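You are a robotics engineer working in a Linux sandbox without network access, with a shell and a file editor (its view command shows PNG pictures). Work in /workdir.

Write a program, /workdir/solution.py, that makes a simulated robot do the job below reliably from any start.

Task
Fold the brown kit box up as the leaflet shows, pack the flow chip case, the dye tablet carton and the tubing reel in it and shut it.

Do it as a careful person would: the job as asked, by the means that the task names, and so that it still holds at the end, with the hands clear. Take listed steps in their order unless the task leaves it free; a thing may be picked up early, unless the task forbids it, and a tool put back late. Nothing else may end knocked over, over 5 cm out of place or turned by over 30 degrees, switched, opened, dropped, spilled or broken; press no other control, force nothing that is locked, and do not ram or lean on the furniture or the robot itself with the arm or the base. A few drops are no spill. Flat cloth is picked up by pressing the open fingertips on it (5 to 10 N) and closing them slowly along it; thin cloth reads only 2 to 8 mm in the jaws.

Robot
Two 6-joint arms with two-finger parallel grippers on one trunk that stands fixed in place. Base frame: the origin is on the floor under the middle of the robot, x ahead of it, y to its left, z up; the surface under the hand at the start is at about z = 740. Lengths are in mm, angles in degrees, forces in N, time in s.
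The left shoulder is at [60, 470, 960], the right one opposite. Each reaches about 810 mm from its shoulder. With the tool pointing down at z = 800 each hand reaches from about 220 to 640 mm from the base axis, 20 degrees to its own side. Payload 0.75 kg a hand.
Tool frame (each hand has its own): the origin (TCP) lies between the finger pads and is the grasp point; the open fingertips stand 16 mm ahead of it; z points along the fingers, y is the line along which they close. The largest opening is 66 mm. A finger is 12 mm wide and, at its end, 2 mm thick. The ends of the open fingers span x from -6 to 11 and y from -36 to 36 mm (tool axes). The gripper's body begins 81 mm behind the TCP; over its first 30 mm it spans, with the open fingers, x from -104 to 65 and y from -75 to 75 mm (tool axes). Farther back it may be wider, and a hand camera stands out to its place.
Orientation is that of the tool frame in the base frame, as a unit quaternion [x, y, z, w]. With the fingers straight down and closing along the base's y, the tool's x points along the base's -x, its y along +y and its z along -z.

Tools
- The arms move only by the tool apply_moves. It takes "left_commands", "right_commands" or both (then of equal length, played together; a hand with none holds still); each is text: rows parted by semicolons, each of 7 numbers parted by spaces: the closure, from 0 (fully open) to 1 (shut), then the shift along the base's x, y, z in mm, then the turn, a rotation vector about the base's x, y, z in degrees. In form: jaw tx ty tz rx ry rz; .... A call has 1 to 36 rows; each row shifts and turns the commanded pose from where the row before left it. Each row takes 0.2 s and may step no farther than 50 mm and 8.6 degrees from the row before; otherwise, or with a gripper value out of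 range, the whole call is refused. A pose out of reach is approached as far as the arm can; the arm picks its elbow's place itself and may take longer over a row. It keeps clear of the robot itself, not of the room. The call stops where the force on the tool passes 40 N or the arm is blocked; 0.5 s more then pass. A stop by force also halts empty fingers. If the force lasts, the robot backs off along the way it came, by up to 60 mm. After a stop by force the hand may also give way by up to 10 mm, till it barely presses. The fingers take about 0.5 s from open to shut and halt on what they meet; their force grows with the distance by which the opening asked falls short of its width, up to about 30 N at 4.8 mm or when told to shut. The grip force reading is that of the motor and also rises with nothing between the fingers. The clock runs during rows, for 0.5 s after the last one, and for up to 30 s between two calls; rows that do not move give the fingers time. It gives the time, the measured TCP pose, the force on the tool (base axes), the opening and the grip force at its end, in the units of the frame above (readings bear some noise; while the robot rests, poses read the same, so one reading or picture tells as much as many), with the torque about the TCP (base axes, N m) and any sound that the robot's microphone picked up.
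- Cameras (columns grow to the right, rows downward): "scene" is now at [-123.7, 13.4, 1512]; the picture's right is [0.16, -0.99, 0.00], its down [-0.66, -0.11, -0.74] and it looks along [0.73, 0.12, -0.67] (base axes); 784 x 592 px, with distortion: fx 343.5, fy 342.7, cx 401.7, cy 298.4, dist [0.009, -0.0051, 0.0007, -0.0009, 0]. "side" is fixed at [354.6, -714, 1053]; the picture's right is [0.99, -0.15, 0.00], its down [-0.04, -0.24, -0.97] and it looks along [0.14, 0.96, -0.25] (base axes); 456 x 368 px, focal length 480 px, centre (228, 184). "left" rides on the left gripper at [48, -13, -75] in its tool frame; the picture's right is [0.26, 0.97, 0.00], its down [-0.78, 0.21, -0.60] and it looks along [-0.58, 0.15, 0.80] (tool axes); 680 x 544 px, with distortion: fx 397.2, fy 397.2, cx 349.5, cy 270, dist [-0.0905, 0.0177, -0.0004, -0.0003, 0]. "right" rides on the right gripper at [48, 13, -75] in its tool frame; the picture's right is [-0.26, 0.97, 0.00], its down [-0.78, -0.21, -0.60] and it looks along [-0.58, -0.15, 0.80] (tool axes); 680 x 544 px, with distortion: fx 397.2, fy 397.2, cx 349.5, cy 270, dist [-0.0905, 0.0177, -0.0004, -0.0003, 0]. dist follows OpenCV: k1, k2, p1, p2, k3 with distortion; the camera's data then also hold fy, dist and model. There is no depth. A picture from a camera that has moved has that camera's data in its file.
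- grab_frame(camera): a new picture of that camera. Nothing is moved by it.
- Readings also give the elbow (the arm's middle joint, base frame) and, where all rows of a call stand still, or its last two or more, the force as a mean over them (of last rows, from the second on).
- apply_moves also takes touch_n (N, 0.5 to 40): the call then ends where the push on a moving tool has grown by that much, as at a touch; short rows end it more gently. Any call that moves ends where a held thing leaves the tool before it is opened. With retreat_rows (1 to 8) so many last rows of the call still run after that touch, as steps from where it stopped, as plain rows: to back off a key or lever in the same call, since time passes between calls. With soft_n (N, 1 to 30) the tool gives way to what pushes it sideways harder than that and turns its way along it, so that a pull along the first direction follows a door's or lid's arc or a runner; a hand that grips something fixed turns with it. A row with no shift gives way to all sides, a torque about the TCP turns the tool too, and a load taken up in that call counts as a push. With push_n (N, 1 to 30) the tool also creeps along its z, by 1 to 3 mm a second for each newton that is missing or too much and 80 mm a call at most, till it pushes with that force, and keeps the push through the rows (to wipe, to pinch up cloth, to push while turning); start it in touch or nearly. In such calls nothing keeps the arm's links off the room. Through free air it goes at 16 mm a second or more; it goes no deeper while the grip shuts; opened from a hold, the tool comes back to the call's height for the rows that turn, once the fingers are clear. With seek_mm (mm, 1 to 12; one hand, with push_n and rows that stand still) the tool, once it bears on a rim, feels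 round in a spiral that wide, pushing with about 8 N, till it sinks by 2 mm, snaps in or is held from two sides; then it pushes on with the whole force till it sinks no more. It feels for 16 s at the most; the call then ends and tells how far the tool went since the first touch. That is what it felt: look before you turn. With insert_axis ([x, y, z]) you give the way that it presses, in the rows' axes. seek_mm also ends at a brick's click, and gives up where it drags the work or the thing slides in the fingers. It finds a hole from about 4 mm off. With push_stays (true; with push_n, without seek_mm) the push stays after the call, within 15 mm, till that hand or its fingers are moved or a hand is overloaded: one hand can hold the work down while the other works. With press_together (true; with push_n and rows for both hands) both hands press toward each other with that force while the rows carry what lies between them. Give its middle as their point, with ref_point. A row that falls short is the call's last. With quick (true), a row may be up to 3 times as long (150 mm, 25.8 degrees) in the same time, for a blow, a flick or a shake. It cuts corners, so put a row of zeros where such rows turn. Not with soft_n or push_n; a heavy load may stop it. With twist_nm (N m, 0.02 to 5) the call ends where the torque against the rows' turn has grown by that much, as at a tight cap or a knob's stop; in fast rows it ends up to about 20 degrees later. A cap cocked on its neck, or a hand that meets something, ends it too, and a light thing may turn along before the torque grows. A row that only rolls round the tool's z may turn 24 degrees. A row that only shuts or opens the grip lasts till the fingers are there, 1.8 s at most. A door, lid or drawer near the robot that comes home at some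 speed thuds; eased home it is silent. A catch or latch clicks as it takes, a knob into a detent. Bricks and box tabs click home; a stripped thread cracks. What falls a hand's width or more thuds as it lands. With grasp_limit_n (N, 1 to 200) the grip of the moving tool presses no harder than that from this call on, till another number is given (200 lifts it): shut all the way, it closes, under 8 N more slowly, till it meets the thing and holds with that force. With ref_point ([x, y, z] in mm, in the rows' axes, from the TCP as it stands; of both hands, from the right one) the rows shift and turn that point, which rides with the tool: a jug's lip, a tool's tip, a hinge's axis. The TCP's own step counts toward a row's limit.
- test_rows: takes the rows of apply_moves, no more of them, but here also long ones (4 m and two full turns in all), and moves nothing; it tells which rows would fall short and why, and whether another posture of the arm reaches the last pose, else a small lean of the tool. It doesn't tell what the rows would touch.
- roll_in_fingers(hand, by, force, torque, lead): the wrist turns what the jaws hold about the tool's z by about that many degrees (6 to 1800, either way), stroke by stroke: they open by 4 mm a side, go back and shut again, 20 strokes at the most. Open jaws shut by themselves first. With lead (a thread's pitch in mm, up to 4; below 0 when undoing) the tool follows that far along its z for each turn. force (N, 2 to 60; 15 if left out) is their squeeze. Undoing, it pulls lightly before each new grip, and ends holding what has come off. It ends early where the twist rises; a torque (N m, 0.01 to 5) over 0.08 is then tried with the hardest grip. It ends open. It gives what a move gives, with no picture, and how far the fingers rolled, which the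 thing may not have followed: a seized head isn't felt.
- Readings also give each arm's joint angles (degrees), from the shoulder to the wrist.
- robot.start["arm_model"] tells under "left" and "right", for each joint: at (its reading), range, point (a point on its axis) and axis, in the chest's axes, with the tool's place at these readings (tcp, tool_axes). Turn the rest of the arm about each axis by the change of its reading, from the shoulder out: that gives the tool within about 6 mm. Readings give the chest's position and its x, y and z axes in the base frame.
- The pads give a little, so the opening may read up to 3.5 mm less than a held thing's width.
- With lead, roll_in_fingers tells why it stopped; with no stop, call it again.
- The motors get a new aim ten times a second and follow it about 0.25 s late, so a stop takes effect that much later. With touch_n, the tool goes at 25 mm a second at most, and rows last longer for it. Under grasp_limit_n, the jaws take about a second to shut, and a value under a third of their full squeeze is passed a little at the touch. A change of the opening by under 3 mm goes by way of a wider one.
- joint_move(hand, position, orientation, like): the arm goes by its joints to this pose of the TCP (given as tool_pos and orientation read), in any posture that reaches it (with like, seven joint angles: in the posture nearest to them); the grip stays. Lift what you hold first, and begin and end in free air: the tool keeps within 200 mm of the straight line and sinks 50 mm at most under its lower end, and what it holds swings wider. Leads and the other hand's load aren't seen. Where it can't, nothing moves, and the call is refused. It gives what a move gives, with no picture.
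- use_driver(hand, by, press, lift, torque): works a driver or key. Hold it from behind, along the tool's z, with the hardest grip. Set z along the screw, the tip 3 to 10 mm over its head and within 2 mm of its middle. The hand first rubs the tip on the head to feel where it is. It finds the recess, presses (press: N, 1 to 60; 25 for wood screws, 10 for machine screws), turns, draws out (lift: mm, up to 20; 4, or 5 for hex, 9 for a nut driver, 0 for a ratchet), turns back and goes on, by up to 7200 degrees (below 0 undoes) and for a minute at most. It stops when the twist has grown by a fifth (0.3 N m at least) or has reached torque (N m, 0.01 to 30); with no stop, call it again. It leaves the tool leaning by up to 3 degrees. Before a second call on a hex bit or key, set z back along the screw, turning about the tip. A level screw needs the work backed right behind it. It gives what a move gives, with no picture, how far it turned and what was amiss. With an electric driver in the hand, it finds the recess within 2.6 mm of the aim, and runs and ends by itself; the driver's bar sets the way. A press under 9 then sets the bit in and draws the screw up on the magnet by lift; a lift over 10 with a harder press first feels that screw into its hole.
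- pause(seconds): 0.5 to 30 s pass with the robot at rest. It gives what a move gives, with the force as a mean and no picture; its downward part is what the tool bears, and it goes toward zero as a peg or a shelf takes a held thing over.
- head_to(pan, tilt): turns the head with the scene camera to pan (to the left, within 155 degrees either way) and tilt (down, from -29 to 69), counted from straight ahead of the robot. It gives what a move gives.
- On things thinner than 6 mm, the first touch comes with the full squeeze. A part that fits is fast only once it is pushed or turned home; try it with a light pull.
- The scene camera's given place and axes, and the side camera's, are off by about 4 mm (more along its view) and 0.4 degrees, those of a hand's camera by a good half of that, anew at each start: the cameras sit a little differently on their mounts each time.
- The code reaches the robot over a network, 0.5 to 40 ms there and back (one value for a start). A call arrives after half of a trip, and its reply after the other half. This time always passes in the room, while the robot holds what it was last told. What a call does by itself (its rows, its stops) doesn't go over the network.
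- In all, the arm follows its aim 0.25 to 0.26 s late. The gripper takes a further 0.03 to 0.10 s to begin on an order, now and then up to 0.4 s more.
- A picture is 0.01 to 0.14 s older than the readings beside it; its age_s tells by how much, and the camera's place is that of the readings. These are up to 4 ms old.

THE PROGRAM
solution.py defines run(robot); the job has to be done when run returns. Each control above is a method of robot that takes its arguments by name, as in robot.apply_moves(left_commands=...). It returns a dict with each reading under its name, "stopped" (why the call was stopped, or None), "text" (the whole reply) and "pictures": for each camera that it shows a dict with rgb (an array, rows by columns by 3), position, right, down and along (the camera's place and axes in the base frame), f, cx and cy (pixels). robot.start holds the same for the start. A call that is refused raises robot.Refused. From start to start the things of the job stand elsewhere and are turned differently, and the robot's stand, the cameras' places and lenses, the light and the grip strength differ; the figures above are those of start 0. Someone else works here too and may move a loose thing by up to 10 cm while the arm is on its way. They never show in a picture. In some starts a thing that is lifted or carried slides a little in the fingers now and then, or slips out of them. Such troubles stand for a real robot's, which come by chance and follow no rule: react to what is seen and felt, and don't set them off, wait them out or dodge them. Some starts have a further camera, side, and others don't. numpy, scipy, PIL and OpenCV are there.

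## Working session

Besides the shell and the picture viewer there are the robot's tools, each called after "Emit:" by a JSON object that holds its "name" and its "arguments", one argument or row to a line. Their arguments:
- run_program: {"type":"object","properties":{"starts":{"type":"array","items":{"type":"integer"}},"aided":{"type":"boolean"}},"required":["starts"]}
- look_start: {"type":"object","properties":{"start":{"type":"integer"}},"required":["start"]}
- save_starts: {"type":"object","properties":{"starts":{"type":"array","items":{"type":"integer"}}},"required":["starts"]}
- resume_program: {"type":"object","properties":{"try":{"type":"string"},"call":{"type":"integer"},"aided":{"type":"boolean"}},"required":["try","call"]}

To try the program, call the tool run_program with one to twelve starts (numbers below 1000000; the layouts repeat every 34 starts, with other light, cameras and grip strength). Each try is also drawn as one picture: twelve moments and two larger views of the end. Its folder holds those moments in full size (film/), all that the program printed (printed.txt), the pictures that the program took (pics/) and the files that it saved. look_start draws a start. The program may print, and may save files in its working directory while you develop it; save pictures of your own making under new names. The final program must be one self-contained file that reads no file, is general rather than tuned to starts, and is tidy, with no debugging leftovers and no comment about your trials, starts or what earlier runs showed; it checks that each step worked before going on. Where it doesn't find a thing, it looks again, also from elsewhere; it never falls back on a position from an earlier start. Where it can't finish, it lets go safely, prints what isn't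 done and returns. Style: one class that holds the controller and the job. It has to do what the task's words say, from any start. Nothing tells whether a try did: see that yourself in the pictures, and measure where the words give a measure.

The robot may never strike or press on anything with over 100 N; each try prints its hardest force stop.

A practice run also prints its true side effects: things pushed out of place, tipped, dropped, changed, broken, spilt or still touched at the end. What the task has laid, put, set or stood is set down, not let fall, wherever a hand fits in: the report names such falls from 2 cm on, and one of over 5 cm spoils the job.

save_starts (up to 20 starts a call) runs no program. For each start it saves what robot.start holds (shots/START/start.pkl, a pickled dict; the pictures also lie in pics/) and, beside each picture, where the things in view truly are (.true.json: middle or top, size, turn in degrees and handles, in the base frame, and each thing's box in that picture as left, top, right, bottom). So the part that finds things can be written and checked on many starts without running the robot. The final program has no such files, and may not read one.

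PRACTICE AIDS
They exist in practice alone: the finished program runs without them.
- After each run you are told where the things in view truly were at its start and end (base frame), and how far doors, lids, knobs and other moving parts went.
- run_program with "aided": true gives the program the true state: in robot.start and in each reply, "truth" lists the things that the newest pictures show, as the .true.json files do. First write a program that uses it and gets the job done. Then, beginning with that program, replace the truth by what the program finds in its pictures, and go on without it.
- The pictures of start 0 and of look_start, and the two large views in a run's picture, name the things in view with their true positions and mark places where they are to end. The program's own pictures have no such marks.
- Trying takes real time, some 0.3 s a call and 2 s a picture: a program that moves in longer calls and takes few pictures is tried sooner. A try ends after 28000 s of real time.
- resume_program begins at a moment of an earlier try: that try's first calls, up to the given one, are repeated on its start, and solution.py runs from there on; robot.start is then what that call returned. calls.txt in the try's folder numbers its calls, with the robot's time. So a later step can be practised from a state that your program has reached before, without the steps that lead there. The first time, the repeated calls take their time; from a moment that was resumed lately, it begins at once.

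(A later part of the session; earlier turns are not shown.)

```bash
cd /workdir && cat dev/job.py | head -420
```

```text
    # ------------------------------------------------------------------ ways to fold

    def hinge(self, name, folds=()):
        return hinge_frame(name, {**self.angles, **dict(folds)})

    def sweeping(self, name, length, angles, depths, preload=0.0, fork=False, **folds):
        """Makes the paths on which the face of one finger takes a panel by its edge and leads it round its crease."""
        def make(flip, along, tilt, lean, opening=OPENING):
            H, path, face = self.hinge(name), [], 90 - tilt
            for a, depth in np.broadcast(angles, depths):
                out, on = spoke(a), spoke(a + 90)
                point = length * out - CARD / 2 * on + along * EY - depth * spoke(max(a, face))
                force = -preload * out * np.clip((70 - a - tilt) / 20, 0, 1)
                if fork:
                    face, gap = max(face, a), spoke(max(face - a, 0))
                    opening = min((depth * gap[2] + CARD) / gap[0], OPENING)
                else:
                    force = force + min(a / 12, 1) * CREASE / (length - depth * (a > face)) * on
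                path.append(jaws(H, point, face, lean, flip, opening, -1, force, {**folds, name: a}))
            return [shifted(path[0], 10 * H[:3, 0])] + path
        return make

    def roles(self):
        """The hands on the side of the front wall and on that of the lid."""
        return HANDS if self.box[1, 1] < 0 else HANDS[::-1]

    def near_and_far(self, kind):
        """The two panels of this kind, with the one that is nearer to the robot first."""
        return [kind + mark for mark in ("+-" if self.box[0, 0] < 0 else "-+")]

    def wait(self, seconds):
        self.reply = self.call("pause", seconds=seconds)

    def let_go(self, hand, opening, back=35):
        way = drawn(self.aim[hand], 0, opening)
        self.move({hand: [way, self.backed(hand, way, 0, back)]}, 8)

    def ease_back(self, hand, path, name, angle):
        """Follow a panel back as far as it springs: let go at once, it would swing too far and lose its set."""
        self.move({hand: slack([way for way in path[:0:-1] if way.folds[name] >= angle])}, 7)
        self.angles[name] = SET * path[-1].folds[name]

    def scoop(self, hand, path):
        """Feel for the table beside an edge and slide a finger along it to the edge; gives the path set to that height."""
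        beside = path[0]
        self.travel(hand, raised(beside, 8), 3)
        self.move({hand: [raised(beside, self.box[2, 3] - 2.5 - lowest(beside))] * 2}, 3)
        rise = self.tip(hand)[2, 3] - 0.3 - beside.p[2]
        path = [way._replace(p=way.p + rise * EZ) for way in path]
        self.move({hand: slack(path[:2])}, 3)
        return path

    def pry(self, hand, values, name, length, angle, push):
        """Lift the edge of a flat panel a little, by friction, so that a gap stays under it. False if it slips off."""
        path = self.scoop(hand, placed(self.box, self.sweeping(name, length, steps(0, angle, 4), -0.7, push)(*values)))
        more = 0.0
        for way in path[1:]:
            inward = -(self.box @ self.hinge(name))[:3, :3] @ spoke(way.folds[name])
            self.move({hand: [way._replace(force=way.force + more * inward)]}, 3)
            if self.miss(hand) @ inward > 10:
                self.note('slipped', way.folds[name])
                self.move({hand: [raised(self.aim[hand], 10)]}, 8)
                return False
            more = np.clip(more + 0.7 * (push + inward @ self.reply[hand + "_force"]), 0, 4)
        self.wait(3)
        self.move({hand: path[:1:-1] + [raised(path[2], 0), raised(path[0], path[2].p[2] - path[0].p[2])]}, 3)
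        return True

    def lift(self, hand, values, name, length, pried, peak):
        """Raise a panel that lies flat: pry it up to the first angle, then take it from beneath to the second."""
        if self.angles[name] < 5:
            any(self.pry(hand, values, name, length, pried, push) for push in (10.5, 11.5, 12))
            self.angles[name] = 6.0
        self.say('pried', hand)
        angles = steps(min(self.angles[name], 6), peak, 5)
        height = length * spoke(angles[0])[2]
        depths = np.clip(np.maximum(height - 0.7, (angles - 45) / 2), 0, max(height, 13))
        path = self.scoop(hand, placed(self.box, self.sweeping(name, length, angles, depths, 700 / length)(*values)))
        self.move({hand: path[1:]}, 5)
        return path

    def cock_lid(self, peak):
        """Bend the lid up, so that a press on it tips the rest of the blank off the table."""
        work = (self.sweeping("lid", 187.1, steps(0, peak, 16), -0.7, flap=0),
                [(-48, 0, 48), (10, 20, 30), (-35, 0, 35), (36, 45, 66)])
        hold = self.pressing("back", (-65, 0, 65), (90, 100, 110), 24, 5 * EY)
        with self.holding(self.roles()[1:], work, hold) as (hand, _, values):
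            path = self.lift(hand, values, "lid", 187.1, 20, peak)
            self.wait(5)
            self.say('peak', hand)
            self.ease_back(hand, path, "lid", 0.4 * peak)
            self.move({hand: [shifted(self.aim[hand], 20 * self.box[:3, 1])]}, 8)

    def start_side(self, name):
        """Tip the blank by its lid, take the side between the fingers and close them: that bends it up."""
        self.fold("lid", 16, self.cock_lid, peak=70)
        work = (self.sweeping(name, 51.2, steps(0, 90, 7), 19, 2, True),
                [(-52, -25 * PANELS[name].outward[0], 52), (15, 35, 45), (-50, 0, 50)])
        hold = self.pressing("lid", (-35, 0, 35), (175, 195, 240), 26, opening=OPENING)
        with self.holding(self.roles()[:1], work, hold, tipped=True) as (hand, path, _):
            if lowest(path[0]) < self.box[2, 3] + 1:
                raise RuntimeError("the blank does not tip far enough")
            self.note('low', lowest(path[0]) - self.box[2, 3])
            self.travel(hand, raised(path[0], 8), 3)
            self.move({hand: path}, 3)
            self.say('forked', hand)
            self.ease_back(hand, path, name, 30)
            self.let_go(hand, 45)

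    def overfold(self, name, length, peak, hold, **folds):
        """Lead a raised panel far beyond upright and keep it there a while, so that it springs back to upright."""
        work = (self.sweeping(name, length, steps(self.angles[name] - 4, peak, 8), 14, 3, **folds),
                [(-25, 0, 25), (0, 12, 30), (-40, 0, 40), (34, 40, 50)])
        with self.holding(HANDS, work, hold, tipped=PANELS[name].parent == "lid") as (hand, path, _):
            self.travel(hand, raised(path[0], 20), 3)
            self.follow(hand, path, 6)
            self.wait(9)
            self.say('peak', hand, hand)
            self.ease_back(hand, path, name, peak / 2)
            self.let_go(hand, path[0].opening + 8)

    def fold_side(self, name, peak):
        inward = min(abs(self.box[1, 3]) / 7, 35)
        hold = self.pressing("base", (-55, 0, 55), np.add((-30, 0, 30), inward), 24, 3 * self.hinge(name)[:3, 0])
        self.overfold(name, 51.2, peak, hold, **{ear + name[-1]: 0 for ear in ("fear", "bear")})

    def fold_on_lid(self, name, peak):
        self.overfold(name, 43.6, peak, self.pressing("lid", (-40, 0, 40), (150, 195, 240), 20, 2 * self.hinge(name, {"back": 0, "lid": 0})[:3, 0]))

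    def fold_ear(self, name, peak):
        """Push an ear round with the shut fingers."""
        side = PANELS[name].parent
        locked = name.startswith("bear")
        H = self.hinge(name, {side: 89 if locked else 85})
        up, first = np.sign(H[2, 1]), self.angles[name] - 18

        def make(flip, radius, lean_x, lean_y, twist):
            R = leaning(flip, lean_x, lean_y, twist)
            corners = finger_corners(Way(np.zeros(3), H[:3, :3].T @ R, 0), (0, 16))
            path = []
            for a in steps(first, peak, 14):
                on = spoke(a + 90)
                point = radius * spoke(a) + up * 9 * EY - (CARD / 2 + (corners @ on).max()) * on
                path.append(Way(carry(H, point), R, 0.0, H[:3, :3] @ on * 1.2 * (a > first + 20), {name: max(a, first + 18)}))
            return path

        work = make, [(36, 42, 46), (-35, 0, 35), (-35, 0, 35), (-90, 0, 90)]
        hold = self.front_grip() if locked else self.pinching(side, 22, 85, (-50, 0, 50))
        with self.holding(HANDS, work, hold) as (hand, path, _):
            self.travel(hand, raised(path[0], 25), 3)
            self.follow(hand, path, 8)
            self.wait(6)
            self.say('peak', hand)
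            back = slack([way for way in path[::-1] if way.folds[name] > 0.45 * peak])
            self.move({hand: back + [raised(back[-1], 30)]}, 10)
            self.angles[name] = SET * peak

    def raise_front(self):
        """Lift the front wall by the inner wall's edge and lead it up against the ears."""
        work = (self.sweeping("front", 106.4, steps(0, 96, 24), (-0.7, 5, 5, 10, 13), inner=0),
                [(-18, 0, 18), (10, 20, 30), (-35, 0, 35), (36, 42, 50)])
        hold = self.pressing("base", (-45, 0, 45), (0, 30, 62), 24, -4 * EY)
        with self.holding(self.roles()[:1], work, hold) as (hand, _, values):
            path = self.lift(hand, values, "front", 106.4, 6, 96)
            self.say('up', hand)
            self.ease_back(hand, path, "front", 45)
            self.let_go(hand, path[0].opening + 8)

    def roll_over(self):
        """Lead the inner wall over the ears, squeeze it shut and rock it till its tabs click home.

        Halfway the fingers ease off once, since the front wall tends to jam between the sides. If the tabs do not
        click, the other hand presses on top while the fingers let them pass over their slots."""
        G, clicks = self.hinge("top", {"front": 90}), self.clicks
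        front, rolled = self.angles["front"] - 12, min(self.angles["top"] + self.angles["inner"], 105)
        keys = [(front, rolled), (88, rolled), (88, 95), (81, 62), (85, 98), (88, 150)]
        stages = keys[:1] + [stage for a, b in zip(keys, keys[1:]) for stage in steps(a, b, 13)[1:]]

        def roll(flip, along, tilt, lean):
            path, along, lean = [], along * self.box[0, 0], lean * (self.box @ G)[0, 1]
            for a, b in stages:
                folds = {"fear+": 90, "fear-": 90, "front": a, "top": min(0.7 * b, 60), "inner": max(0.3 * b, b - 60)}
                T = inverse(G) @ panel_frame("inner", folds)
                crease, point, edge = carry(T, [(along, PANELS["inner"].crease[1] - r, 0) for r in (0, 36, 49)])
                point[2] = min(point[2], edge[2]) - TIP_THICKNESS if b < 80 else point[2]
                face = -tilt * min((150 - b) / 45, 1) - (88 - a) / 2 * (b > 80)
                opening = max((point[2] - crease[2] + 11) / spoke(face)[0], 30)
                path.append(jaws(G, point, face, lean, flip, opening, 1, T[:3, 2] * np.interp(b - rolled, (0, 90), (0, 4)) * (a > 83), folds))
            return path + [jaws(G, [up - 5, point[1], 3.4] - 31 * spoke(face), face, lean, flip, 0.0, folds=FRONT_DONE)
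                           for face, up in ((-13, 3), (16, -4), (0, 0))]

        free = (np.sort(-self.box[0, 0] * np.array([25, 35, 50])), (55, 58, 62)) if self.packed else ((-45, 0, 45), (10, 40, 62))
        work, hold = (roll, [(30, 38, 44), (14, 20, 30), (0, 15, 22)]), self.pressing("base", *free, 20)
        with self.holding(self.roles()[:1], work, hold) as (hand, (*path, outward, inward, upright), _):
            self.travel(hand, raised(path[0], 20), 3)
            self.follow(hand, path[:-10], 5, 1.0)
            self.say('b1', hand, hand)
            self.follow(hand, path[-10:-7], 4, 1.0)
            self.say('b2', hand, hand)
            self.follow(hand, path[-7:-4], 4, 1.0)
            self.say('b3', hand, hand)
            self.follow(hand, path[-4:-2], 4, 1.0)
            self.say('b4', hand, hand)
            self.follow(hand, path[-2:], 4, 1.0)
            self.move({hand: [drawn(between(path[-1], upright, t), 0, 0) for t in (0, 0.3, 0.6, 1, 1, 1, 1)]}, grasp_limit_n=12)
            self.say('squeezed', hand, hand)
            for _ in range(3):
                if self.clicks == clicks:
                    self.move({hand: [outward, outward, inward, inward]}, 4, grasp_limit_n=200)
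                    self.say('rocked', hand, hand)
            self.trim[hand] = np.zeros(6)
            self.move({hand: [drawn(upright, 0, 10)]}, 4, grasp_limit_n=200)
        plan = self.choose([OTHER[hand]], *self.tab_press(), hand_points(self.aim[hand]))
        if self.clicks == clicks and plan.cost < HARDEST:
            self.note('press', plan.cost, np.round(plan.values))
            press = placed(self.box, plan.path)
            self.travel(plan.hand, press[0])
            self.move({plan.hand: press}, 5)
            self.say('pressed', plan.hand, hand)
            self.move({hand: [drawn(upright, 0, 8), drawn(upright, 0, 16)]}, 1)
            self.move({plan.hand: slack(press[::-1])}, 5)
        self.let_go(hand, 60, 50)
        self.angles.update(FRONT_DONE if self.clicks > clicks else FRONT_SPRUNG)

    def raise_back(self, peak):
        """Lift the lid on the back of the shut fingers, get them under its crease and push the back wall upright."""
        H, back, lid, stages = self.hinge("back"), self.angles["back"], self.angles["lid"], []

        def stage(back, lid, length, depth, face, along, force):
            folds = self.lid_folds(back, lid)
            edge = carry(inverse(H) @ panel_frame("lid", folds), [0, PANELS["lid"].crease[1] + length, 0])
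            point = edge - min(depth, edge[2] - 4) * spoke(max(along, face + 22)) - TIP_THICKNESS * spoke(face + 90)
            stages.append((point, face, force * spoke(along + 90), folds))

        for slope in steps(back + lid, 74, 9) if back + lid < 60 else []:
            stage(back, slope - back, 143 if self.angles["flap"] > 30 else 187, np.interp(slope, (10, 45, 75), (17, 50, 84)),
                  np.interp(slope, (14, 40), (40, 34)), slope, 1)
        for a in steps(max(back - 6, 12), peak, 10):
            face = np.interp(a, (25, 60), (45, 34))
            stage(a, max(face + 46 - a, 36), 0, 13, face, a, CREASE / 45)

        def make(flip, along, lean):
            path = [jaws(H, point + along * EY, face, lean, flip, 0.0, 1, force, folds) for point, face, force, folds in stages]
            return [shifted(path[0], 55 * H[:3, 0])] + path

        hold = self.pressing("base", (-45, 0, 45), (-40, -20, 20), 22, 3 * EY)
        with self.holding(self.roles()[1:], (make, [(-25, 0, 25), (-20, 0, 20)]), hold) as (hand, path, _):
            self.travel(hand, path[0], 3)
            self.move({hand: path[:-2]}, 7)
            self.follow(hand, path[-2:] + path[-1:], 6)
            self.wait(8)
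            self.say('peak', hand)
            self.ease_back(hand, path[-7:], "back", 0.42 * peak)
            self.let_go(hand, 0, 70)
            self.angles["lid"] = 33.0

    def lid_folds(self, back, lid):
        return {"back": back, "lid": lid, **{name: self.angles[name] for name in ("flap", "wing+", "wing-")}}

    def spanning(self, poses):
        """Makes the paths on which one finger, set on the lid near its crease, leads the back wall and the lid through
        these angles. The other finger comes to lie behind the back wall."""
        H = self.hinge("back")

        def make(flip, along, lean):
            path = []
            for back, lid in poses:
                T = inverse(H) @ panel_frame("lid", self.lid_folds(back, lid))
                face = np.interp(back + lid, (129, 157), (34, 45))
                point = carry(T, [along, PANELS["lid"].crease[1] + 32, 0]) - TIP_THICKNESS * spoke(face + 90)
                path.append(jaws(H, point, face, lean, flip, 44, 1, T[:3, 2] * max(lid - 25, 0) / 10, self.lid_folds(back, lid)))
            return [drawn(path[0], 30, 44)] + path
        return make

    def shut(self):
        """One hand spans the lid's crease and lowers the lid, while the other steadies the box and then tucks the flap in."""
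        front, hand = self.roles()
        flap, poses = self.angles["flap"], [(89, 67), (89, 79), (89, 85)]
        rising = self.spanning([*steps((self.angles["back"], self.angles["lid"]), (90, 44), 10), (90, 57)])
        with self.holding([hand], (rising, [(-25, 0, 25), (-20, 0, 20)]), self.front_press()) as (_, path, values):
            _, ajar, entered, down = placed(self.box, self.spanning(poses)(*values))
            self.travel(hand, path[0], 2)
            self.move({hand: path[:-4]}, 6)
            self.follow(hand, path[-4:], 5, 0.4)
            self.say('rise', hand)
            self.wait(5)
        R, along = self.aim[front].R, carry(inverse(self.box), self.aim[front].p)[0]

        def tuck(back, lid, angle):
            T = self.box @ panel_frame("flap", {"back": back, "lid": lid, "flap": angle})
            corner = R[:, 0] * np.sign(R[2, 0]) * TIP_WIDTH / 2
            return Way(carry(T, [along, 297, 0]) - corner, R, 50.0, T[:3, 2] * max(angle - flap, 0) / 8)

        bend = [tuck(*poses[0], a) for a in steps(flap - 10, 102, 12)]
        self.move({front: [drawn(self.aim[front], 25, 50), drawn(bend[0], 40, 50)]})
        self.follow(hand, [ajar, ajar], 5)
        self.say('ajar', hand)
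        self.reach(front, bend[:1])
        self.move({front: bend}, 4)
        self.say('bent', front)
        self.move({front: [raised(tuck(*poses[1], 100), 4)._replace(force=bend[-1].force)], hand: [entered]}, 4)
        self.say('entered', front)
        self.move({front: [drawn(self.aim[front], 25, 50)], hand: [down]}, 4)
        self.say('down', front)
        press = Way(carry(self.box, [along, -45, 57]), R, 50.0)
        self.move({front: [raised(self.aim[front], 30), raised(press, 35), press, press._replace(force=-8 * EZ)]}, 8)
        self.say('pressed', front)
        self.let_go(hand, OPENING, 50)
        self.wait(15)
        self.move({front: [press, raised(press, 25)]}, 3)
        self.angles.update(back=90, lid=90, flap=88)

    def lead_panel(self, name, radius, ranges, *poses):
        """Take a panel of the lid between the fingers and lead it through these sets of the creases' angles."""
        names = sorted({name, *poses[0]})
        keys = [[self.angles[n] for n in names]] + [[pose.get(n, self.angles[n]) for n in names] for pose in poses]
        legs = [[dict(zip(names, folds)) for folds in steps(a, b, 10)] for a, b in zip(keys, keys[1:])]
        stages = [(self.hinge(name, folds), folds) for leg in legs for folds in leg]

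        def make(flip, along, lean):
            path = [jaws(H, radius * spoke(folds[name]) + along * EY, folds[name], lean, flip, 0.0, folds=folds) for H, folds in stages]
            return [drawn(path[0], 40, 50), *path, drawn(path[-1], 40, 50)]

        with self.holding(self.roles()[1:], (make, ranges), self.front_grip()) as (hand, (before, *path, _), _):
            self.travel(hand, before, 3)
            self.move({hand: [drawn(path[0], 0, 50), path[0], path[0]]}, 10)
            self.move({hand: path[:-len(legs[-1])]}, 8)
            self.wait(3)
            self.say('peak', hand)
            self.move({hand: path[-len(legs[-1]):]}, 8)
            self.let_go(hand, 50, 40)
            self.angles.update(poses[-1])
```

```bash
cd /workdir && cat dev/main.py
```

```text
    # ------------------------------------------------------------------ moving things

    def sliding(self, hold, source, goal):
        """A task: take this hold of what lies in the frame source, slide it into the frame goal and let go."""
        way_there, T = difference(source, goal)[[0, 1, 2, 5]], inverse(self.box) @ source
        frames = [T @ flat(*part * way_there) @ inverse(T) for part in steps(0, 1, 0.25)]

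        def make(*values):
            path = hold[0](*values)
            back = [way._replace(folds=None) for way in path[::-1]]
            return path + [placed(T, back)[0] for T in frames[1:-1]] + placed(frames[-1], back)
        return make, hold[1]

    def fingering(self, name, source):
        """A task: press both fingertips on top of a thing."""
        length, width, height = SIZES[name]

        def make(flip, lean, twist):
            way = Way(np.zeros(3), turn(EZ, twist + 90 * flip) @ turn(EY, lean) @ DOWN, length - 26)
            way = raised(way, height / 2 - lowest(way))
            return placed(inverse(self.box) @ source, [raised(way, 12), way, way._replace(force=-4 * EZ)])
        return make, [(-45, 0, 45), (-100, 0, 100) if length == width else (-15, 0, 15)]

    def slide(self, plan):
        self.note('slide', plan.hand, plan.cost, np.round(plan.values) if plan.hand else '')
        if plan.cost > HARDEST:
            raise RuntimeError("the hands cannot slide it")
        paths = {hand: placed(self.box, path) for hand, path in ((plan.hand, plan.path), (OTHER[plan.hand], plan.hold)) if path}
        for hand, path in paths.items():
            self.travel(hand, path[0], 3)
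        self.confirm_box()
        self.move(paths, 6)
        self.park(*paths)

    def shifting(self, goal):
        """The plan to slide the box by its front wall, or till that is locked with a hand pressed on either end."""
        if self.angles["front"] > 80:
            return self.choose(HANDS, *self.sliding(self.front_grip(), self.box, goal))
        ends = (-170, -150, -40) if self.angles["front"] < 8 else (-45, -35, -10), (85, 105, 115)
        return self.team(self.roles()[:1], *[self.sliding(self.pressing("base", (-60, 0, 60), vs, 5), self.box, goal) for vs in ends])

    def slide_box(self, goal):
        self.slide(self.shifting(goal))
        self.box = goal
        self.observe()

    def carrying(self, name, source, goal):
        """A task: take a thing across its width and set it down at the goal, turned any way, or else in its place in the box."""
        length, width, height = SIZES[name]
        source, disc, boxed = inverse(self.box) @ source, length == width, goal is None
        near, v, yaw = SLOTS[name]
        goal = flat(-near * np.sign(self.box[0, 0]), v, CARD + height / 2, yaw) if boxed else inverse(self.box) @ goal

        def make(flip, lean, twist, spin):
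            grip = Way(np.zeros(3), turn(EZ, twist * disc + 90 + 90 * flip) @ turn(EY, lean) @ DOWN, min(width + 22, OPENING))
            grip = raised(grip, (1.5 if disc else 4) - height / 2 - lowest(grip))
            take, = placed(source, [grip])
            give, = placed(goal @ flat(0, 0, 0, 180 * round(spin / 180) if boxed and not disc else spin), [drawn(grip, 0, width + 8)])
            return [take, raised(take, 25), raised(give, 65 if boxed else 25), give]
        return make, [(-40, 0, 40), (-100, 0, 100), (-180, 0, 180)]

    def in_box(self, T):
        return self.angles["front"] > 80 and np.abs(difference(self.box, T)[:2]).max() < 75

    def find_things(self, pictures):
        """Note where these pictures show the things. One that is seen outside the box does not count as packed."""
        for name in SIZES:
            _, self.things[name] = max((self.find_thing(cam, name) for cam in pictures), key=lambda seen: seen[0])
            if self.things[name] is None:
                del self.things[name]
            elif not self.in_box(self.things[name]):
                self.packed.discard(name)

    def observe(self, *names):
        """Look at the box and the things with all cameras, turning the head if need be. True if one has been moved."""
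        before = {"box": self.box, **{name: T for name, T in self.things.items() if name not in self.packed}}
        for pan, tilt in GAZES[::-1]:
            pictures = [self.look(camera) for camera in CAMERAS]
            if self.track(pictures, *names) or any(self.track(pictures, *CHAINS[name]) for name in ("back", "front")):
                self.find_things(pictures)
                now = {**before, "box": self.box, **self.things}
                return any(np.linalg.norm((now[name] - T)[:3, 3]) > 30 for name, T in before.items())
            self.reply = self.call("head_to", pan=pan, tilt=tilt)
        raise RuntimeError("the box is not to be seen")

    def search(self, name):
        """Look for a thing from above the different parts of the table."""
        for y, hand in itertools.product((100, 300, 500), HANDS):
            if name not in self.things:
                R = turn(EY, -25) @ turn(EZ, 180 - 30 * SIDE[hand]) @ DOWN
                with contextlib.suppress(RuntimeError):
                    self.travel(hand, Way(np.array([400.0, SIDE[hand] * y, 1010]), R), 50)
                    self.find_things([self.look(hand), self.look("scene")])
                self.park(hand)
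        if name not in self.things:
            raise RuntimeError(f"the {name} is not to be seen")

    def move_thing(self, name, goal=None):
        """Pick a thing up after a close look at it and set it down at the goal. One that lies too far off is slid nearer."""
        source, length = self.things[name], SIZES[name][0]

        def planned(task):
            return self.choose(HANDS, *task, tries=600, but=[name])

        if planned(self.carrying(name, source, source)).cost > 1:
            if self.in_box(source):
                return self.packed.add(name)
            return self.slide(planned(self.sliding(self.fingering(name, source), source, self.free_spot(name, []))))
        plan = self.arrange(lambda: planned(self.carrying(name, source, goal)), slide=goal is None)
        hand = plan.hand
        self.things.pop(name, None)
        self.travel(hand, self.backed(hand, self.viewpoint(hand, source[:3, 3], self.box[:3, :3] @ plan.path[0].R, 150), 35, 0), 8)
        _, seen = self.find_thing(self.look(hand), name)
        if seen is None or np.linalg.norm((seen - source)[:3, 3]) > 40:
            raise RuntimeError(f"the {name} is not where it was")
        seen = seen @ flat(0, 0, 0, 180 * round((heading(source) - heading(seen)) / 180))
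        self.note('seen', difference(source, seen)[[0, 1, 5]], _)
        take, lifted, over, give = placed(self.box, self.carrying(name, seen, goal)[0](*plan.values))
        self.reach(hand, [lifted])
        self.move({hand: [take]}, 6)
        if self.miss(hand)[2] > 7:
            raise RuntimeError(f"the fingers have come down on the {name}")
        take, lifted, over, held = (drawn(way, 0, 0.0) for way in (take, lifted, over, give))
        self.move({hand: [take] * 6}, 45, grasp_limit_n=15)
        self.check_grip(hand, name)
        self.move({hand: [lifted]}, 8)
        self.check_grip(hand, name)
        self.travel(hand, over, 1.5, length)
        self.check_grip(hand, name)
        self.follow(hand, [raised(held, 22), raised(held, -1)], 7)
        self.move({hand: [give] * 3 + [drawn(give, over.p[2] - give.p[2], give.opening)]}, 8, grasp_limit_n=200)
        if goal is None:
            self.packed.add(name)

    def check_grip(self, hand, name):
        if self.reply[hand + "_opening"] < 10:
            raise RuntimeError(f"the {name} is not in the fingers")

    def free_spot(self, name, zones):
        """The place within easy reach nearest to a thing that is clear of these zones, the blank, the leaflet and the other things."""
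        source, spots = self.things[name], TOP_VIEW[55:115:3, 35:-35:3].reshape(-1, 3)
        apart = np.linalg.norm(spots[:, None, :2] - self.room_points([name])[::3, :2], axis=2).min(1)
        room = np.min([apart - 105, within(self.table, spots) - 70]
                      + [-within(zone, spots) - 45 for zone in zones + [footprint(self.box)]], 0)
        x, y, _ = spots[np.argmin(np.linalg.norm(spots - source[:3, 3], axis=1) - 20 * np.minimum(room, 0))]
        return flat(x, y, source[2, 3], heading(source))

    # ------------------------------------------------------------------ the job

    def withdraw(self):
        """Set down and let go of whatever is held, and draw both hands back along their fingers."""
        for hand in HANDS:
            way, gap = self.aim[hand], self.reply[hand + "_opening"]
            if np.linalg.norm(way.p - self.park_pose(hand).p) < 5:
                continue
            if way.opening == 0 and gap > 28:
                with contextlib.suppress(RuntimeError):
                    self.move({hand: [raised(way, TABLE_Z + 4 - lowest(way))]}, 5, touch_n=10)
            way = drawn(self.aim[hand], 0, min(max(way.opening, gap + 12), OPENING))
            with contextlib.suppress(RuntimeError):
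                self.move({hand: [way, way, self.backed(hand, way, 5, 45)]}, 8, grasp_limit_n=200)

    def attempt(self, action, *arguments):
        """Do something, let go if it goes wrong, and take the hands out of the way."""
        self.note('DO', action.__name__, *[a for a in arguments if np.isscalar(a)])
        try:
            action(*arguments)
        except RuntimeError as setback:
            print("Setback:", setback)
            self.note('SETBACK', setback)
            self.withdraw()
        self.angles["tipped"] = 0
        self.park(*HANDS)

    def fold(self, name, least, action, *arguments, peak=None):
        """Fold a panel, again and farther if need be, till it is seen to rest at this angle at least."""
        more = 0
        for _ in range(5):
            if self.angles[name] >= least - more / 2:
                return
            self.attempt(action, *arguments, *[peak + more] if peak else [])
            if self.observe(*CHAINS.get(name, [name])) and self.angles["back"] < 80:
                self.make_room()
            more += 4 * (self.angles[name] > least - 12)
        if self.angles[name] < least - more / 2:
            raise RuntimeError(f"the {name} panel does not stay folded")

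    def station(self):
        """Where the blank is best folded: lying across, between the hands, on the table and clear of the leaflet."""
        side = -np.sign(self.box[1, 1])

        def fault(at):
            box = flat(at[0], side * at[1], self.box[2, 3], 90 + 90 * side + at[2])
            gap = -within(footprint(box), self.leaflet[self.leaflet[:, 2] < TABLE_Z + 5]).max(initial=-999)
            edge = within(self.table, carry(box, [(0, -180, 0), (0, 315, 0)])).min()
            hindering = within(carry(box, WORK_ZONE), [T[:3, 3] for T in self.things.values()]) > -25
            return (np.sum(((np.array(at) - (392, 60, 0)) / (25, 20, 8)) ** 2) + 0.4 * hindering.sum()
                    + 10 * short(gap, 90) + 100 * short(gap, 25) + 100 * short(edge, 125)), box

        return min(map(fault, itertools.product(range(300, 460, 5), range(30, 91, 10), range(-16, 17, 4))), key=lambda f: f[0])[1]

    def survey(self):
        """Find the blank, the table and the leaflet and calibrate the arms, turning the head if need be."""
        for hand in sorted(HANDS, key=lambda hand: -SIDE[hand] * self.aim[hand].p[1]):
            self.aim[hand] = self.park_pose(hand)
            self.posture[hand] = self.solve(hand, self.aim[hand])
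            self.anchor(hand, self.posture[hand])
        for pan, tilt in GAZES[:1] + GAZES:
            self.reply = self.call("head_to", pan=pan, tilt=tilt)
            scene = self.look("scene")
            if self.find_blank(scene):
                self.find_room(scene)
                if self.calibrate(scene):
                    return self.observe()
        raise RuntimeError("the box is not to be seen")

    def make_room(self, goal=None):
        """Put the things out of the way and slide the blank to the goal, or else to its station."""
        goal, slides = self.station() if goal is None else goal, 0
        self.note('station', goal[:2, 3], heading(goal))
        for _ in range(10):
            zones = [carry(goal, WORK_ZONE), self.swept(goal)]
            hindering = [name for zone in zones for name in self.things_near(zone, 25)]
            if hindering:
                self.attempt(self.move_thing, hindering[0], self.free_spot(hindering[0], zones))
            elif np.abs(difference(goal, self.box) / (7, 12, 9, 9, 9, 3)).max() > 1 + slides / 3:
                slides += 1
                self.attempt(self.slide_box, goal)
            else:
                return
            self.observe()

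    def fold_tray(self):
        for name in self.near_and_far("side")[::-1]:
            if self.angles[name] < 18:
                self.fold("lid", 13, self.cock_lid, peak=70)
                self.fold(name, 18, self.start_side, name)
            self.fold(name, 79, self.fold_side, name, peak=146)
        for name in ("fear+", "fear-"):
            self.fold(name, 78, self.fold_ear, name, peak=150)
        self.fold("front", 28, self.raise_front)
        self.fold("front", 89, self.roll_over)
        for name in ("bear+", "bear-"):
            self.fold(name, 88, self.fold_ear, name, peak=161)

    def fold_lid(self):
        if max(self.angles["wing+"], self.angles["wing-"]) < 25:
            self.fold("back", 30, self.raise_back, peak=91)
        for name in self.near_and_far("wing"):
            ranges = np.sort(PANELS[name].outward[0] * np.array([(26, 30, 33), (45, 75, 95)]))
            self.fold(name, 28, self.lead_panel, name, 24, ranges, *[{"back": 28, "lid": 24, name: a} for a in (90, 50)])
        self.fold("flap", 36, self.lead_panel, "flap", 20, [(-20, 0, 20), (-40, 0, 40)],
                  {"back": 5, "lid": 0, "flap": 90}, {"back": 5, "lid": 5, "flap": 50})
        for name in ("wing+", "wing-"):
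            self.fold(name, 87, self.fold_on_lid, name, peak=153)
        self.fold("flap", 60, self.fold_on_lid, "flap", peak=114)
        self.fold("back", 30, self.raise_back, peak=80)

    def pack(self):
        for _ in range(12):
            left = [name for name in SLOTS if name not in self.packed]
            if not left:
                return
            name = max(left, key=lambda name: name in self.things and self.in_box(self.things[name]))
            self.search(name)
            self.attempt(self.move_thing, name)
            self.observe()
        raise RuntimeError("not all things are in the box")

    def do_job(self):
        stages = {"finding the box": self.survey, "making room": self.make_room, "folding the walls": self.fold_tray,
                  "folding the lid": self.fold_lid, "packing": self.pack, "shutting": lambda: self.fold("lid", 86, self.shut)}
        for done, stage in enumerate(stages.values()):
            try:
                stage()
            except RuntimeError as reason:
                self.withdraw()
                with contextlib.suppress(RuntimeError):
                    self.park(*HANDS)
                return print(f"Not done: {', '.join(list(stages)[done:])} ({reason}).")
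        print("The box is folded, packed and shut.")
```

```bash
cd /workdir && cat dev/vis.py
```

```text
    # ------------------------------------------------------------------ cameras

    def look(self, name):
        """A new picture, with its camera's calibrated pose as T."""
        cam = dict(self.call("grab_frame", camera=name)["pictures"][name], name=name)
        U, _, V = np.linalg.svd(np.column_stack([cam["right"], cam["down"], cam["along"]]))
        cam["given"] = pose(U @ V, cam["position"])
        cam.setdefault("fy", cam["f"])
        cam["dist"] = np.asarray(cam.get("dist", np.zeros(5)), float)
        if name in HANDS:
            cam["angles"] = self.read_angles(name)
            cam["given"] = inverse(self.read_pose(name)) @ cam["given"]
        cam["T"] = self.camera_pose(cam, self.offset, self.stand, self.mount)
        return self.prepare(cam)

    def prepare(self, cam):
        """Add the mask of what is not the black robot, the colours with the table's as 1, and their warmth."""
        smooth = cv2.GaussianBlur(cam["rgb"].astype(np.float32), (0, 0), 0.8) + 1
        light = smooth.max(-1)
        if cam["name"] not in self.grey:
            seen = self.sample(smooth, project(cam, TOP_VIEW[40:140, 60:-60])).reshape(-1, 3)
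            seen = seen[seen.max(1) > 0.6 * np.percentile(seen[seen.any(1)], 90)]
            seen = seen[np.argsort(seen[:, 0] / seen[:, 2])]
            self.grey[cam["name"]] = np.median(seen[:len(seen) // 3], 0)
        cam["colour"] = smooth / self.grey[cam["name"]]
        red, _, blue = cam["colour"].transpose(2, 0, 1)
        cam["warmth"], cam["brown"] = red - blue, (red - blue) / (red + blue)
        bright = (light > 0.55 * self.grey[cam["name"]].max()).astype(np.uint8)
        bright = cv2.morphologyEx(bright, cv2.MORPH_CLOSE, np.ones((9, 9)))
        cam["free"] = cv2.erode(bright, np.ones((7, 7)), borderValue=0)
        return cam

    @staticmethod
    def camera_pose(cam, offset, stand, mount):
        name = cam["name"]
        carrier = stand[name] @ arm_frames(name, cam["angles"] + offset[name])[-1] if name in HANDS else np.eye(4)
        return nudged(carrier @ cam["given"], mount.get(name, np.zeros(6)))

    @staticmethod
    def sample(image, pixels):
        pixels = pixels.astype(np.float32)
        return cv2.remap(image, pixels[..., 0], pixels[..., 1], cv2.INTER_LINEAR, borderValue=0)

    def find_blank(self, cam):
        """Look for the flat blank all over the table."""
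        pixels = project(cam, TOP_VIEW)
        likeness = np.where(self.sample(cam["brown"], pixels) > 0.17, 1, -1) * self.sample(cam["free"], pixels)
        self.box, cover = best_place(likeness, OUTLINE, range(0, 360, 2))
        return cover > 0.4

    def find_room(self, cam):
        """Find the table's outline and the leaflet that stands on it."""
        pixels = project(cam, TOP_VIEW)
        brown, light, free = (self.sample(image, pixels) for image in (cam["brown"], cam["colour"][..., 1], cam["free"]))
        blank = within(footprint(self.box), TOP_VIEW.reshape(-1, 3)).reshape(brown.shape)
        bare = (np.abs(cv2.blur(brown, (3, 3))) < 0.025) & (np.abs(light - 1) < 0.25)
        parts = cv2.connectedComponents(cv2.morphologyEx(np.uint8(bare), cv2.MORPH_OPEN, np.ones((7, 7))))[1]
        top = np.isin(parts, parts[(blank > -60) & (parts > 0)])
        hull = cv2.convexHull(np.argwhere(top))[:, 0]
        self.table = TOP_VIEW[hull[:, 0], hull[:, 1]]
        paper = cv2.fillConvexPoly(np.zeros(top.shape), hull[:, ::-1], 1) * (brown > 0.03) * (blank < -10)
        foot = np.array([(0, -0.5), (0, 0.5), (8 * CELL, 0.5), (8 * CELL, -0.5)]) * [1, LEAFLET_WIDTH]
        T, cover = best_place(paper * np.roll(bare, 8, 0) - bare, foot, range(-50, 51, 2))
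        board = shell((0, -LEAFLET_WIDTH / 2 - 15, 0), (1, LEAFLET_WIDTH / 2 + 15, LEAFLET_HEIGHT), 20)
        board = board[board[:, 0] == 0]
        self.leaflet = carry(T, board + LEAFLET_LEAN * board[:, 2:] * EX) if cover > 0.12 else NOWHERE
        return T, cover

    def find_thing(self, cam, name):
        """How well a thing's colour and its white label fill its outline, and the frame of its middle, or None."""
        hue, saturation, value = cv2.split(cv2.cvtColor(cam["colour"], cv2.COLOR_RGB2HSV))
        size, corners = SIZES[name], corners_of(name)
        disc, z = size[0] == size[1], self.box[2, 3] + size[2] / 2
        coloured = (np.abs(wrap(hue - HUES[name])) < (8 if disc else 16)) & (saturation > (0.42 if disc else 0.25)) & (value * saturation > 0.08)
        lid = self.box @ panel_frame("lid", self.angles)
        if carry(inverse(lid), cam["T"][:3, 3])[2] < 0:  # the print on the lid's outside has the case's colours
            coloured &= cv2.fillPoly(np.ones(hue.shape), [np.int32(project(cam, carry(lid, RIMS["lid"])))], 0) > 0
        _, _, stats, middles = cv2.connectedComponentsWithStats(cv2.morphologyEx(np.uint8(coloured), cv2.MORPH_CLOSE, np.ones((3, 3))))
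        best = (0.5, None)
        for k in np.argsort(-stats[1:, 4])[:4] + 1:
            x, y, _ = place = on_level(cam, middles[k], z + 5)[0]
            scale = cam["f"] / np.linalg.norm(place - cam["T"][:3, 3])
            if stats[k, 4] < 120 * scale ** 2 or within(self.table, [place])[0] < -120:
                continue
            low = np.maximum(middles[k] - 90 * scale, 0).astype(int)
            crop = np.s_[low[1]:int(middles[k, 1] + 90 * scale), low[0]:int(middles[k, 0] + 90 * scale)]
            pale = cam["colour"][crop].min(-1)
            neutral = np.abs(cam["brown"][crop]) < 0.08
            table, label = np.percentile(np.append(pale[neutral & (pale > 0.6)], 1), (45, 98.5))
            white = neutral & (pale > max(1.07 * table, 0.55 * table + 0.45 * label))
            likeness = np.float32(coloured[crop] | white & (not disc))
            likeness = cv2.morphologyEx(likeness, cv2.MORPH_CLOSE, np.ones([2 * int(3 * scale) + 5] * 2))
            likeness *= coloured[crop] | (np.abs(cam["brown"][crop]) < 0.15) | disc
            likeness = (1.5 * likeness - 0.5 + coloured[crop]) * np.maximum(cam["free"][crop], likeness)

            def cover(at):
                pixels = project(cam, carry(flat(at[0], at[1], z, at[2]), corners[1::2] if disc else corners)) - low
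                hull = cv2.convexHull(np.int32(16 * pixels))
                stencil = cv2.fillConvexPoly(np.zeros(likeness.shape, np.uint8), hull, 255, cv2.LINE_AA, 4)
                return (stencil * likeness).sum() / cv2.contourArea(hull)

            starts = itertools.product(x + np.arange(-24, 25, 8), y + np.arange(-24, 25, 8), [0] if disc else range(0, 180, 15))
            (x, y, yaw), score = climb(cover, max(starts, key=cover), np.diag([4, 4, 8 * (not disc)]), 5)
            best = max(best, (score, flat(x, y, z, yaw)), key=lambda found: found[0])
        return best

    def outline_matches(self, cam, box, reach):
        """Points of the flat blank's outline, the card edges found near them and the normals, in pixels."""
        points, outward = [], []
        for a, b in zip(OUTLINE, np.roll(OUTLINE, -1, 0)):
            d = unit(b - a)
            for t in np.arange(3, np.linalg.norm(b - a) - 2.9, 4):
                points.append([*(a + d * t), CARD])
                outward.append([d[1], -d[0], 0])
        points, outward = np.array(points), np.array(outward)
        at = project(cam, carry(box, points))
        tangent = project(cam, carry(box, points + np.cross(EZ, outward))) - at
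        normal = tangent[:, ::-1] * [-1, 1] / (np.linalg.norm(tangent, axis=1, keepdims=True) + 1e-9)
        shifts = np.arange(-reach - 2, reach + 2.01, 0.5)
        line = at[:, None] + shifts[:, None] * normal[:, None]
        warmth, free = self.sample(cam["warmth"], line), self.sample(cam["free"], line)
        drop = (warmth[:, :-4] - warmth[:, 4:]) * free[:, 2:-2]
        k = drop[:, 1:-1].argmax(1) + 1
        a, b, c = (drop[np.arange(len(k)), k + i] for i in (-1, 0, 1))
        shift = shifts[k + 2] + 0.25 * (a - c) / np.minimum(a - 2 * b + c, -1e-6)
        good = (b > 0.075) & (a <= b) & (c <= b) & (a > 0) & (c > 0)
        return points[good], (at + shift[:, None] * normal)[good], normal[good]

    def fit_camera(self, cam, reaches):
        """Move the camera till the blank's outline fits; gives the matches that then agree."""
        for reach in reaches:
            points, found, normal = self.outline_matches(cam, self.box, reach)
            if len(points) < 40:
                return None

            def misses(x):
                return ((project({**cam, "T": nudged(cam["T"], x)}, carry(self.box, points)) - found) * normal).sum(1)

            x = least_squares(lambda x: np.append(misses(x), x * 0.15), np.zeros(6), loss="cauchy",
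                              f_scale=reach / 6, max_nfev=20).x
            agree = np.abs(misses(x)) < 0.6
            cam = {**cam, "T": nudged(cam["T"], x)}
        return (points[agree], found[agree], normal[agree]) if agree.mean() > 0.75 and agree.sum() > 70 else None

    def adjust(self, views, errors, box):
        """Fit the arms' and cameras' errors and the blank's place, counted from box, to the views of the blank."""

        def split(x):
            stand = {h: pose(from_rotvec([*e[3:], 0]), SHOULDER[h] + e[:3]) @ pose(p=-SHOULDER[h])
                     for h, e in zip(HANDS, x[12:22].reshape(2, 5))}
            return (dict(zip(HANDS, x[:12].reshape(2, 6))), stand,
                    dict(zip(HANDS + ("scene",), x[22:40].reshape(3, 6))), nudged(box, [*x[40:43], 0, 0, x[43]]))

        def misses(x):
            offset, stand, mount, blank = split(x)
            parts = [x / ERROR_SPREAD]
            for cam, (points, found, normal) in views:
                T = self.camera_pose(cam, offset, stand, mount)
                parts.append(((project({**cam, "T": T}, carry(blank, points)) - found) * normal).sum(1) / 1.5)
            return np.concatenate(parts)

        fit = least_squares(misses, errors, method="lm", max_nfev=6 * len(errors))
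        self.offset, self.stand, self.mount, self.box = split(fit.x)
        for hand in HANDS:
            T = self.tip(hand, self.posture[hand] - self.trim[hand])
            self.aim[hand] = Way(T[:3, 3], T[:3, :3])
        self.residual = 1.5 * np.sqrt(np.mean(fit.fun[len(errors):] ** 2))
        return fit.x

    def viewpoint(self, hand, target, R, distance):
        """The waypoint from which the hand's camera has the target just beyond the fingertips."""
        eye, gaze = R @ ([48, -13 * SIDE[hand], -75] - TIP), R @ unit([-0.42, 0.11 * SIDE[hand], 0.9])
        return Way(target - distance * gaze - eye, R)

    def next_viewpoint(self, hand, taken, rng):
        """A viewpoint over the blank, within easy reach, that is most unlike the postures taken."""
        best, score = self.aim[hand], -1
        for _ in range(120):
            R = from_rotvec([*rng.uniform(-32, 32, 2), 0]) @ turn(EZ, rng.uniform(-180, 180)) @ DOWN
            target = carry(self.box, [0, rng.uniform(-40, 130), 0])
            view = self.viewpoint(hand, target, R, rng.uniform(230, 320))
            p, q = view.p, self.solve(hand, view)
            body = p - 120 * R[:, 2]
            if (q is None or q[2] < 30 or q[4] < 25 or p[2] < TABLE_Z + 70 or unit(target - p)[2] > -0.72
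                    or not 270 < body[0] < self.box[0, 3] + 70 or p[0] < 250 or SIDE[hand] * body[1] < -120
                    or min(clearance(view, self.leaflet)) < 40):
                continue
            novelty = min([np.linalg.norm((q - t) * [1, 1.5, 1.5, 1, 1, 0.5]) for t in taken] + [-abs(q[5]) + 400])
            if novelty > score and self.plan({hand: [view]}, 45):
                best, score = view, novelty
        return best

    def calibrate(self, scene):
        """Look at the flat blank from several postures to learn where the fingers truly are.

        False if too little of it was seen, or if it has been moved meanwhile."""
        views = [(scene, self.fit_camera(scene, (8, 4, 2)))]
        if views[0][1] is None:
            return False
        rng, errors, box = np.random.default_rng(0), 0 * ERROR_SPREAD, self.box
        for hand in HANDS:
            taken = []
            while len(taken) < 12 and sum(cam["name"] == hand for cam, _ in views) < 7:
                self.reach(hand, [self.next_viewpoint(hand, taken, rng)], 50)
                taken.append(self.posture[hand])
                cam = self.look(hand)
                matches = self.fit_camera(cam, (45, 30, 15, 8, 4, 3))
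                if matches:
                    views.append((cam, matches))
                    errors = self.adjust(views, errors, box)
            self.park(hand)
            before = self.box
            seen = self.track([self.look("scene")]) and sum(cam["name"] == hand for cam, _ in views) > 3
            if not seen or np.abs(difference(before, self.box) * [1, 1, 0, 0, 0, 3]).max() > 3:
                return False
            self.box = before
        return True

    def card_view(self, cam, margin):
        """The part of a picture round the box, with maps of card (1) against table (-1) and of the edges on the card."""
        points = self.card_points({})[1][::4]
        pixels = project(cam, carry(self.box, np.vstack([points + margin * way for way in (EX, -EX, EY, -EY, EZ)])))
        low, high = np.clip([pixels.min(0), pixels.max(0)], [[0], [9]], [[500], [999]]).astype(int)
        crop = np.s_[low[1]:high[1], low[0]:high[0]]
        brown = cam["brown"][crop]
        near = cv2.dilate(np.uint8(brown > 0.15), np.ones((7, 7)))
        known = (cam["free"][crop] | near) & cv2.erode(np.uint8(brown > -0.12), np.ones((9, 9)))
        for way in [self.aim[hand] for hand in HANDS if hand != cam["name"]]:
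            for part in [shell(*corners, 999) @ way.R.T + way.p for corners in HAND] + [finger_corners(way, (0, 60, FINGER))]:
                cv2.fillConvexPoly(known, cv2.convexHull(np.int32(project(cam, part) - low)), 0)
        dy, dx = np.gradient(np.log(cam["colour"][crop][..., 2]))
        edges = cv2.GaussianBlur(np.dstack([dy * dy, -2 * dx * dy, dx * dx]) / (dx * dx + dy * dy + 0.0016)[..., None], (0, 0), 1)
        weight = np.float32(known) * (4 if cam["name"] == "scene" else 1)
        return dict(cam, cx=cam["cx"] - low[0], cy=cam["cy"] - low[1], weight=weight,
                    card=np.clip((brown - 0.11) / 0.08, -1, 1) * weight,
                    edges=5 * (edges - np.float32([0.25, 0, 0.25])) * (near * weight)[..., None])

    def agreement(self, views, box, angles):
        """How much card the box covers in these views, how well its visible cut edges lie on edges, and its area."""
        frames = box @ np.array([panel_frame(name, angles) for name in PANELS])
        slabs = SLABS @ frames.transpose(0, 2, 1)
        ends = CUT_EDGES[:, 1:].reshape(-1, 2, 4) @ frames[CUT_EDGES[:, 0].astype(int)].transpose(0, 2, 1)
        unfolded = np.linalg.inv(frames)[:, :3] + np.outer([MAP_ORIGIN, MAP_ORIGIN, -CARD / 2], [0, 0, 0, 1])
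        middles, total = unfolded @ ends[:, 0].T, np.zeros(3)
        for cam in views:
            stencil = np.zeros(cam["card"].shape, np.uint8)
            for corners in np.int32(16 * project(cam, slabs[..., :3])):
                cv2.fillConvexPoly(stencil, cv2.convexHull(corners), 1, shift=4)
            eye = unfolded @ cam["T"][:, 3]
            share = eye[:, 2:] / (eye[:, 2:] - middles[:, 2] + 1e-9)
            panel, edge = np.nonzero((share > 0) & (share < 0.994))
            crossing = eye[panel] + share[panel, edge, None] * (middles[panel, :, edge] - eye[panel])
            u, v, _ = np.clip(crossing, 0, 511).astype(int).T
            pixels = project(cam, np.delete(ends, edge[PANEL_MAPS[panel, v, u] > 0], 0)[..., :3])
            x, y = (pixels[:, 1] - pixels[:, 0]).T
            along = np.column_stack([x * x, x * y, y * y]) / (np.hypot(x, y)[:, None] + 1e-9)
            card, area = (cv2.countNonZero(stencil) * cv2.mean(cam[layer], stencil)[0] for layer in ("card", "weight"))
            total += card, np.sum(along * self.sample(cam["edges"], pixels[None, :, 0])), area
        return total

    def track(self, pictures, *names):
        """Fit the box's place and the angles of its creases to pictures; the named creases may stand at any angle.

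        False if the box is not to be made out in them."""
        locked = FRONT_DONE if self.angles["front"] > 80 else ()
        bent = [name for name in PANELS if (self.angles[name] > 20 or name == "lid") and name not in (*names, *locked)]
        free = [*names] + bent * (len(pictures) == len(CAMERAS))
        expected = np.array([*self.box[:2, 3], heading(self.box)] + [self.angles[name] for name in free])
        moves = np.diag([4.0, 4.0, 2.0] + [6.0] * len(free))
        trades = [moves[k] * a - moves[k + 1] * b for k in range(3, 2 + len(names)) for a, b in ((1, 1.25), (0.5, 2))]

        def state(x):
            return flat(x[0], x[1], self.box[2, 3], x[2]), {**self.angles, **dict(zip(free, x[3:]))}

        def score(x):
            named, others = np.split(((x - expected)[3:] / 4) ** 2, [len(names)])
            doubt = 35 * np.log1p(named).sum() + 15 * others.sum() + 50 * np.sum((x[3:] - np.clip(x[3:], -2, 110)) ** 2)
            return self.agreement(views, *state(x))[:2].sum() - doubt

        views = [self.card_view(pictures[0], 130)]
        x = climb(score, expected, 4 * moves[:3], 3)[0]
        places = [x] + [expected] * int(np.abs(x - expected).max() > 4)
        views = [self.card_view(cam, 20 + 45 * bool(names) + np.abs(x - expected)[:3] @ [1, 1, 4]) for cam in pictures]
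        scan = itertools.product(range(0, 111, 10 if names[1:] else 4), repeat=len(names[:2]))
        x = max(places + [np.r_[x[:3], angles, x[3 + len(angles):]] for angles in scan for x in places], key=score)
        if names[2:]:
            x = max([x] + [np.r_[x[:5], angle, x[6:]] for angle in range(0, 111, 10)], key=score)
        found = state(climb(score, x, np.vstack([moves, *trades]), 4)[0])
        card, _, area = self.agreement(views, *found)
        self.score = card / max(area, 1)
        if card > 0.6 * area:
            self.box, self.angles = found
            self.angles.update(FRONT_DONE if self.angles["front"] > 80 else {})
        return card > 0.6 * area
```

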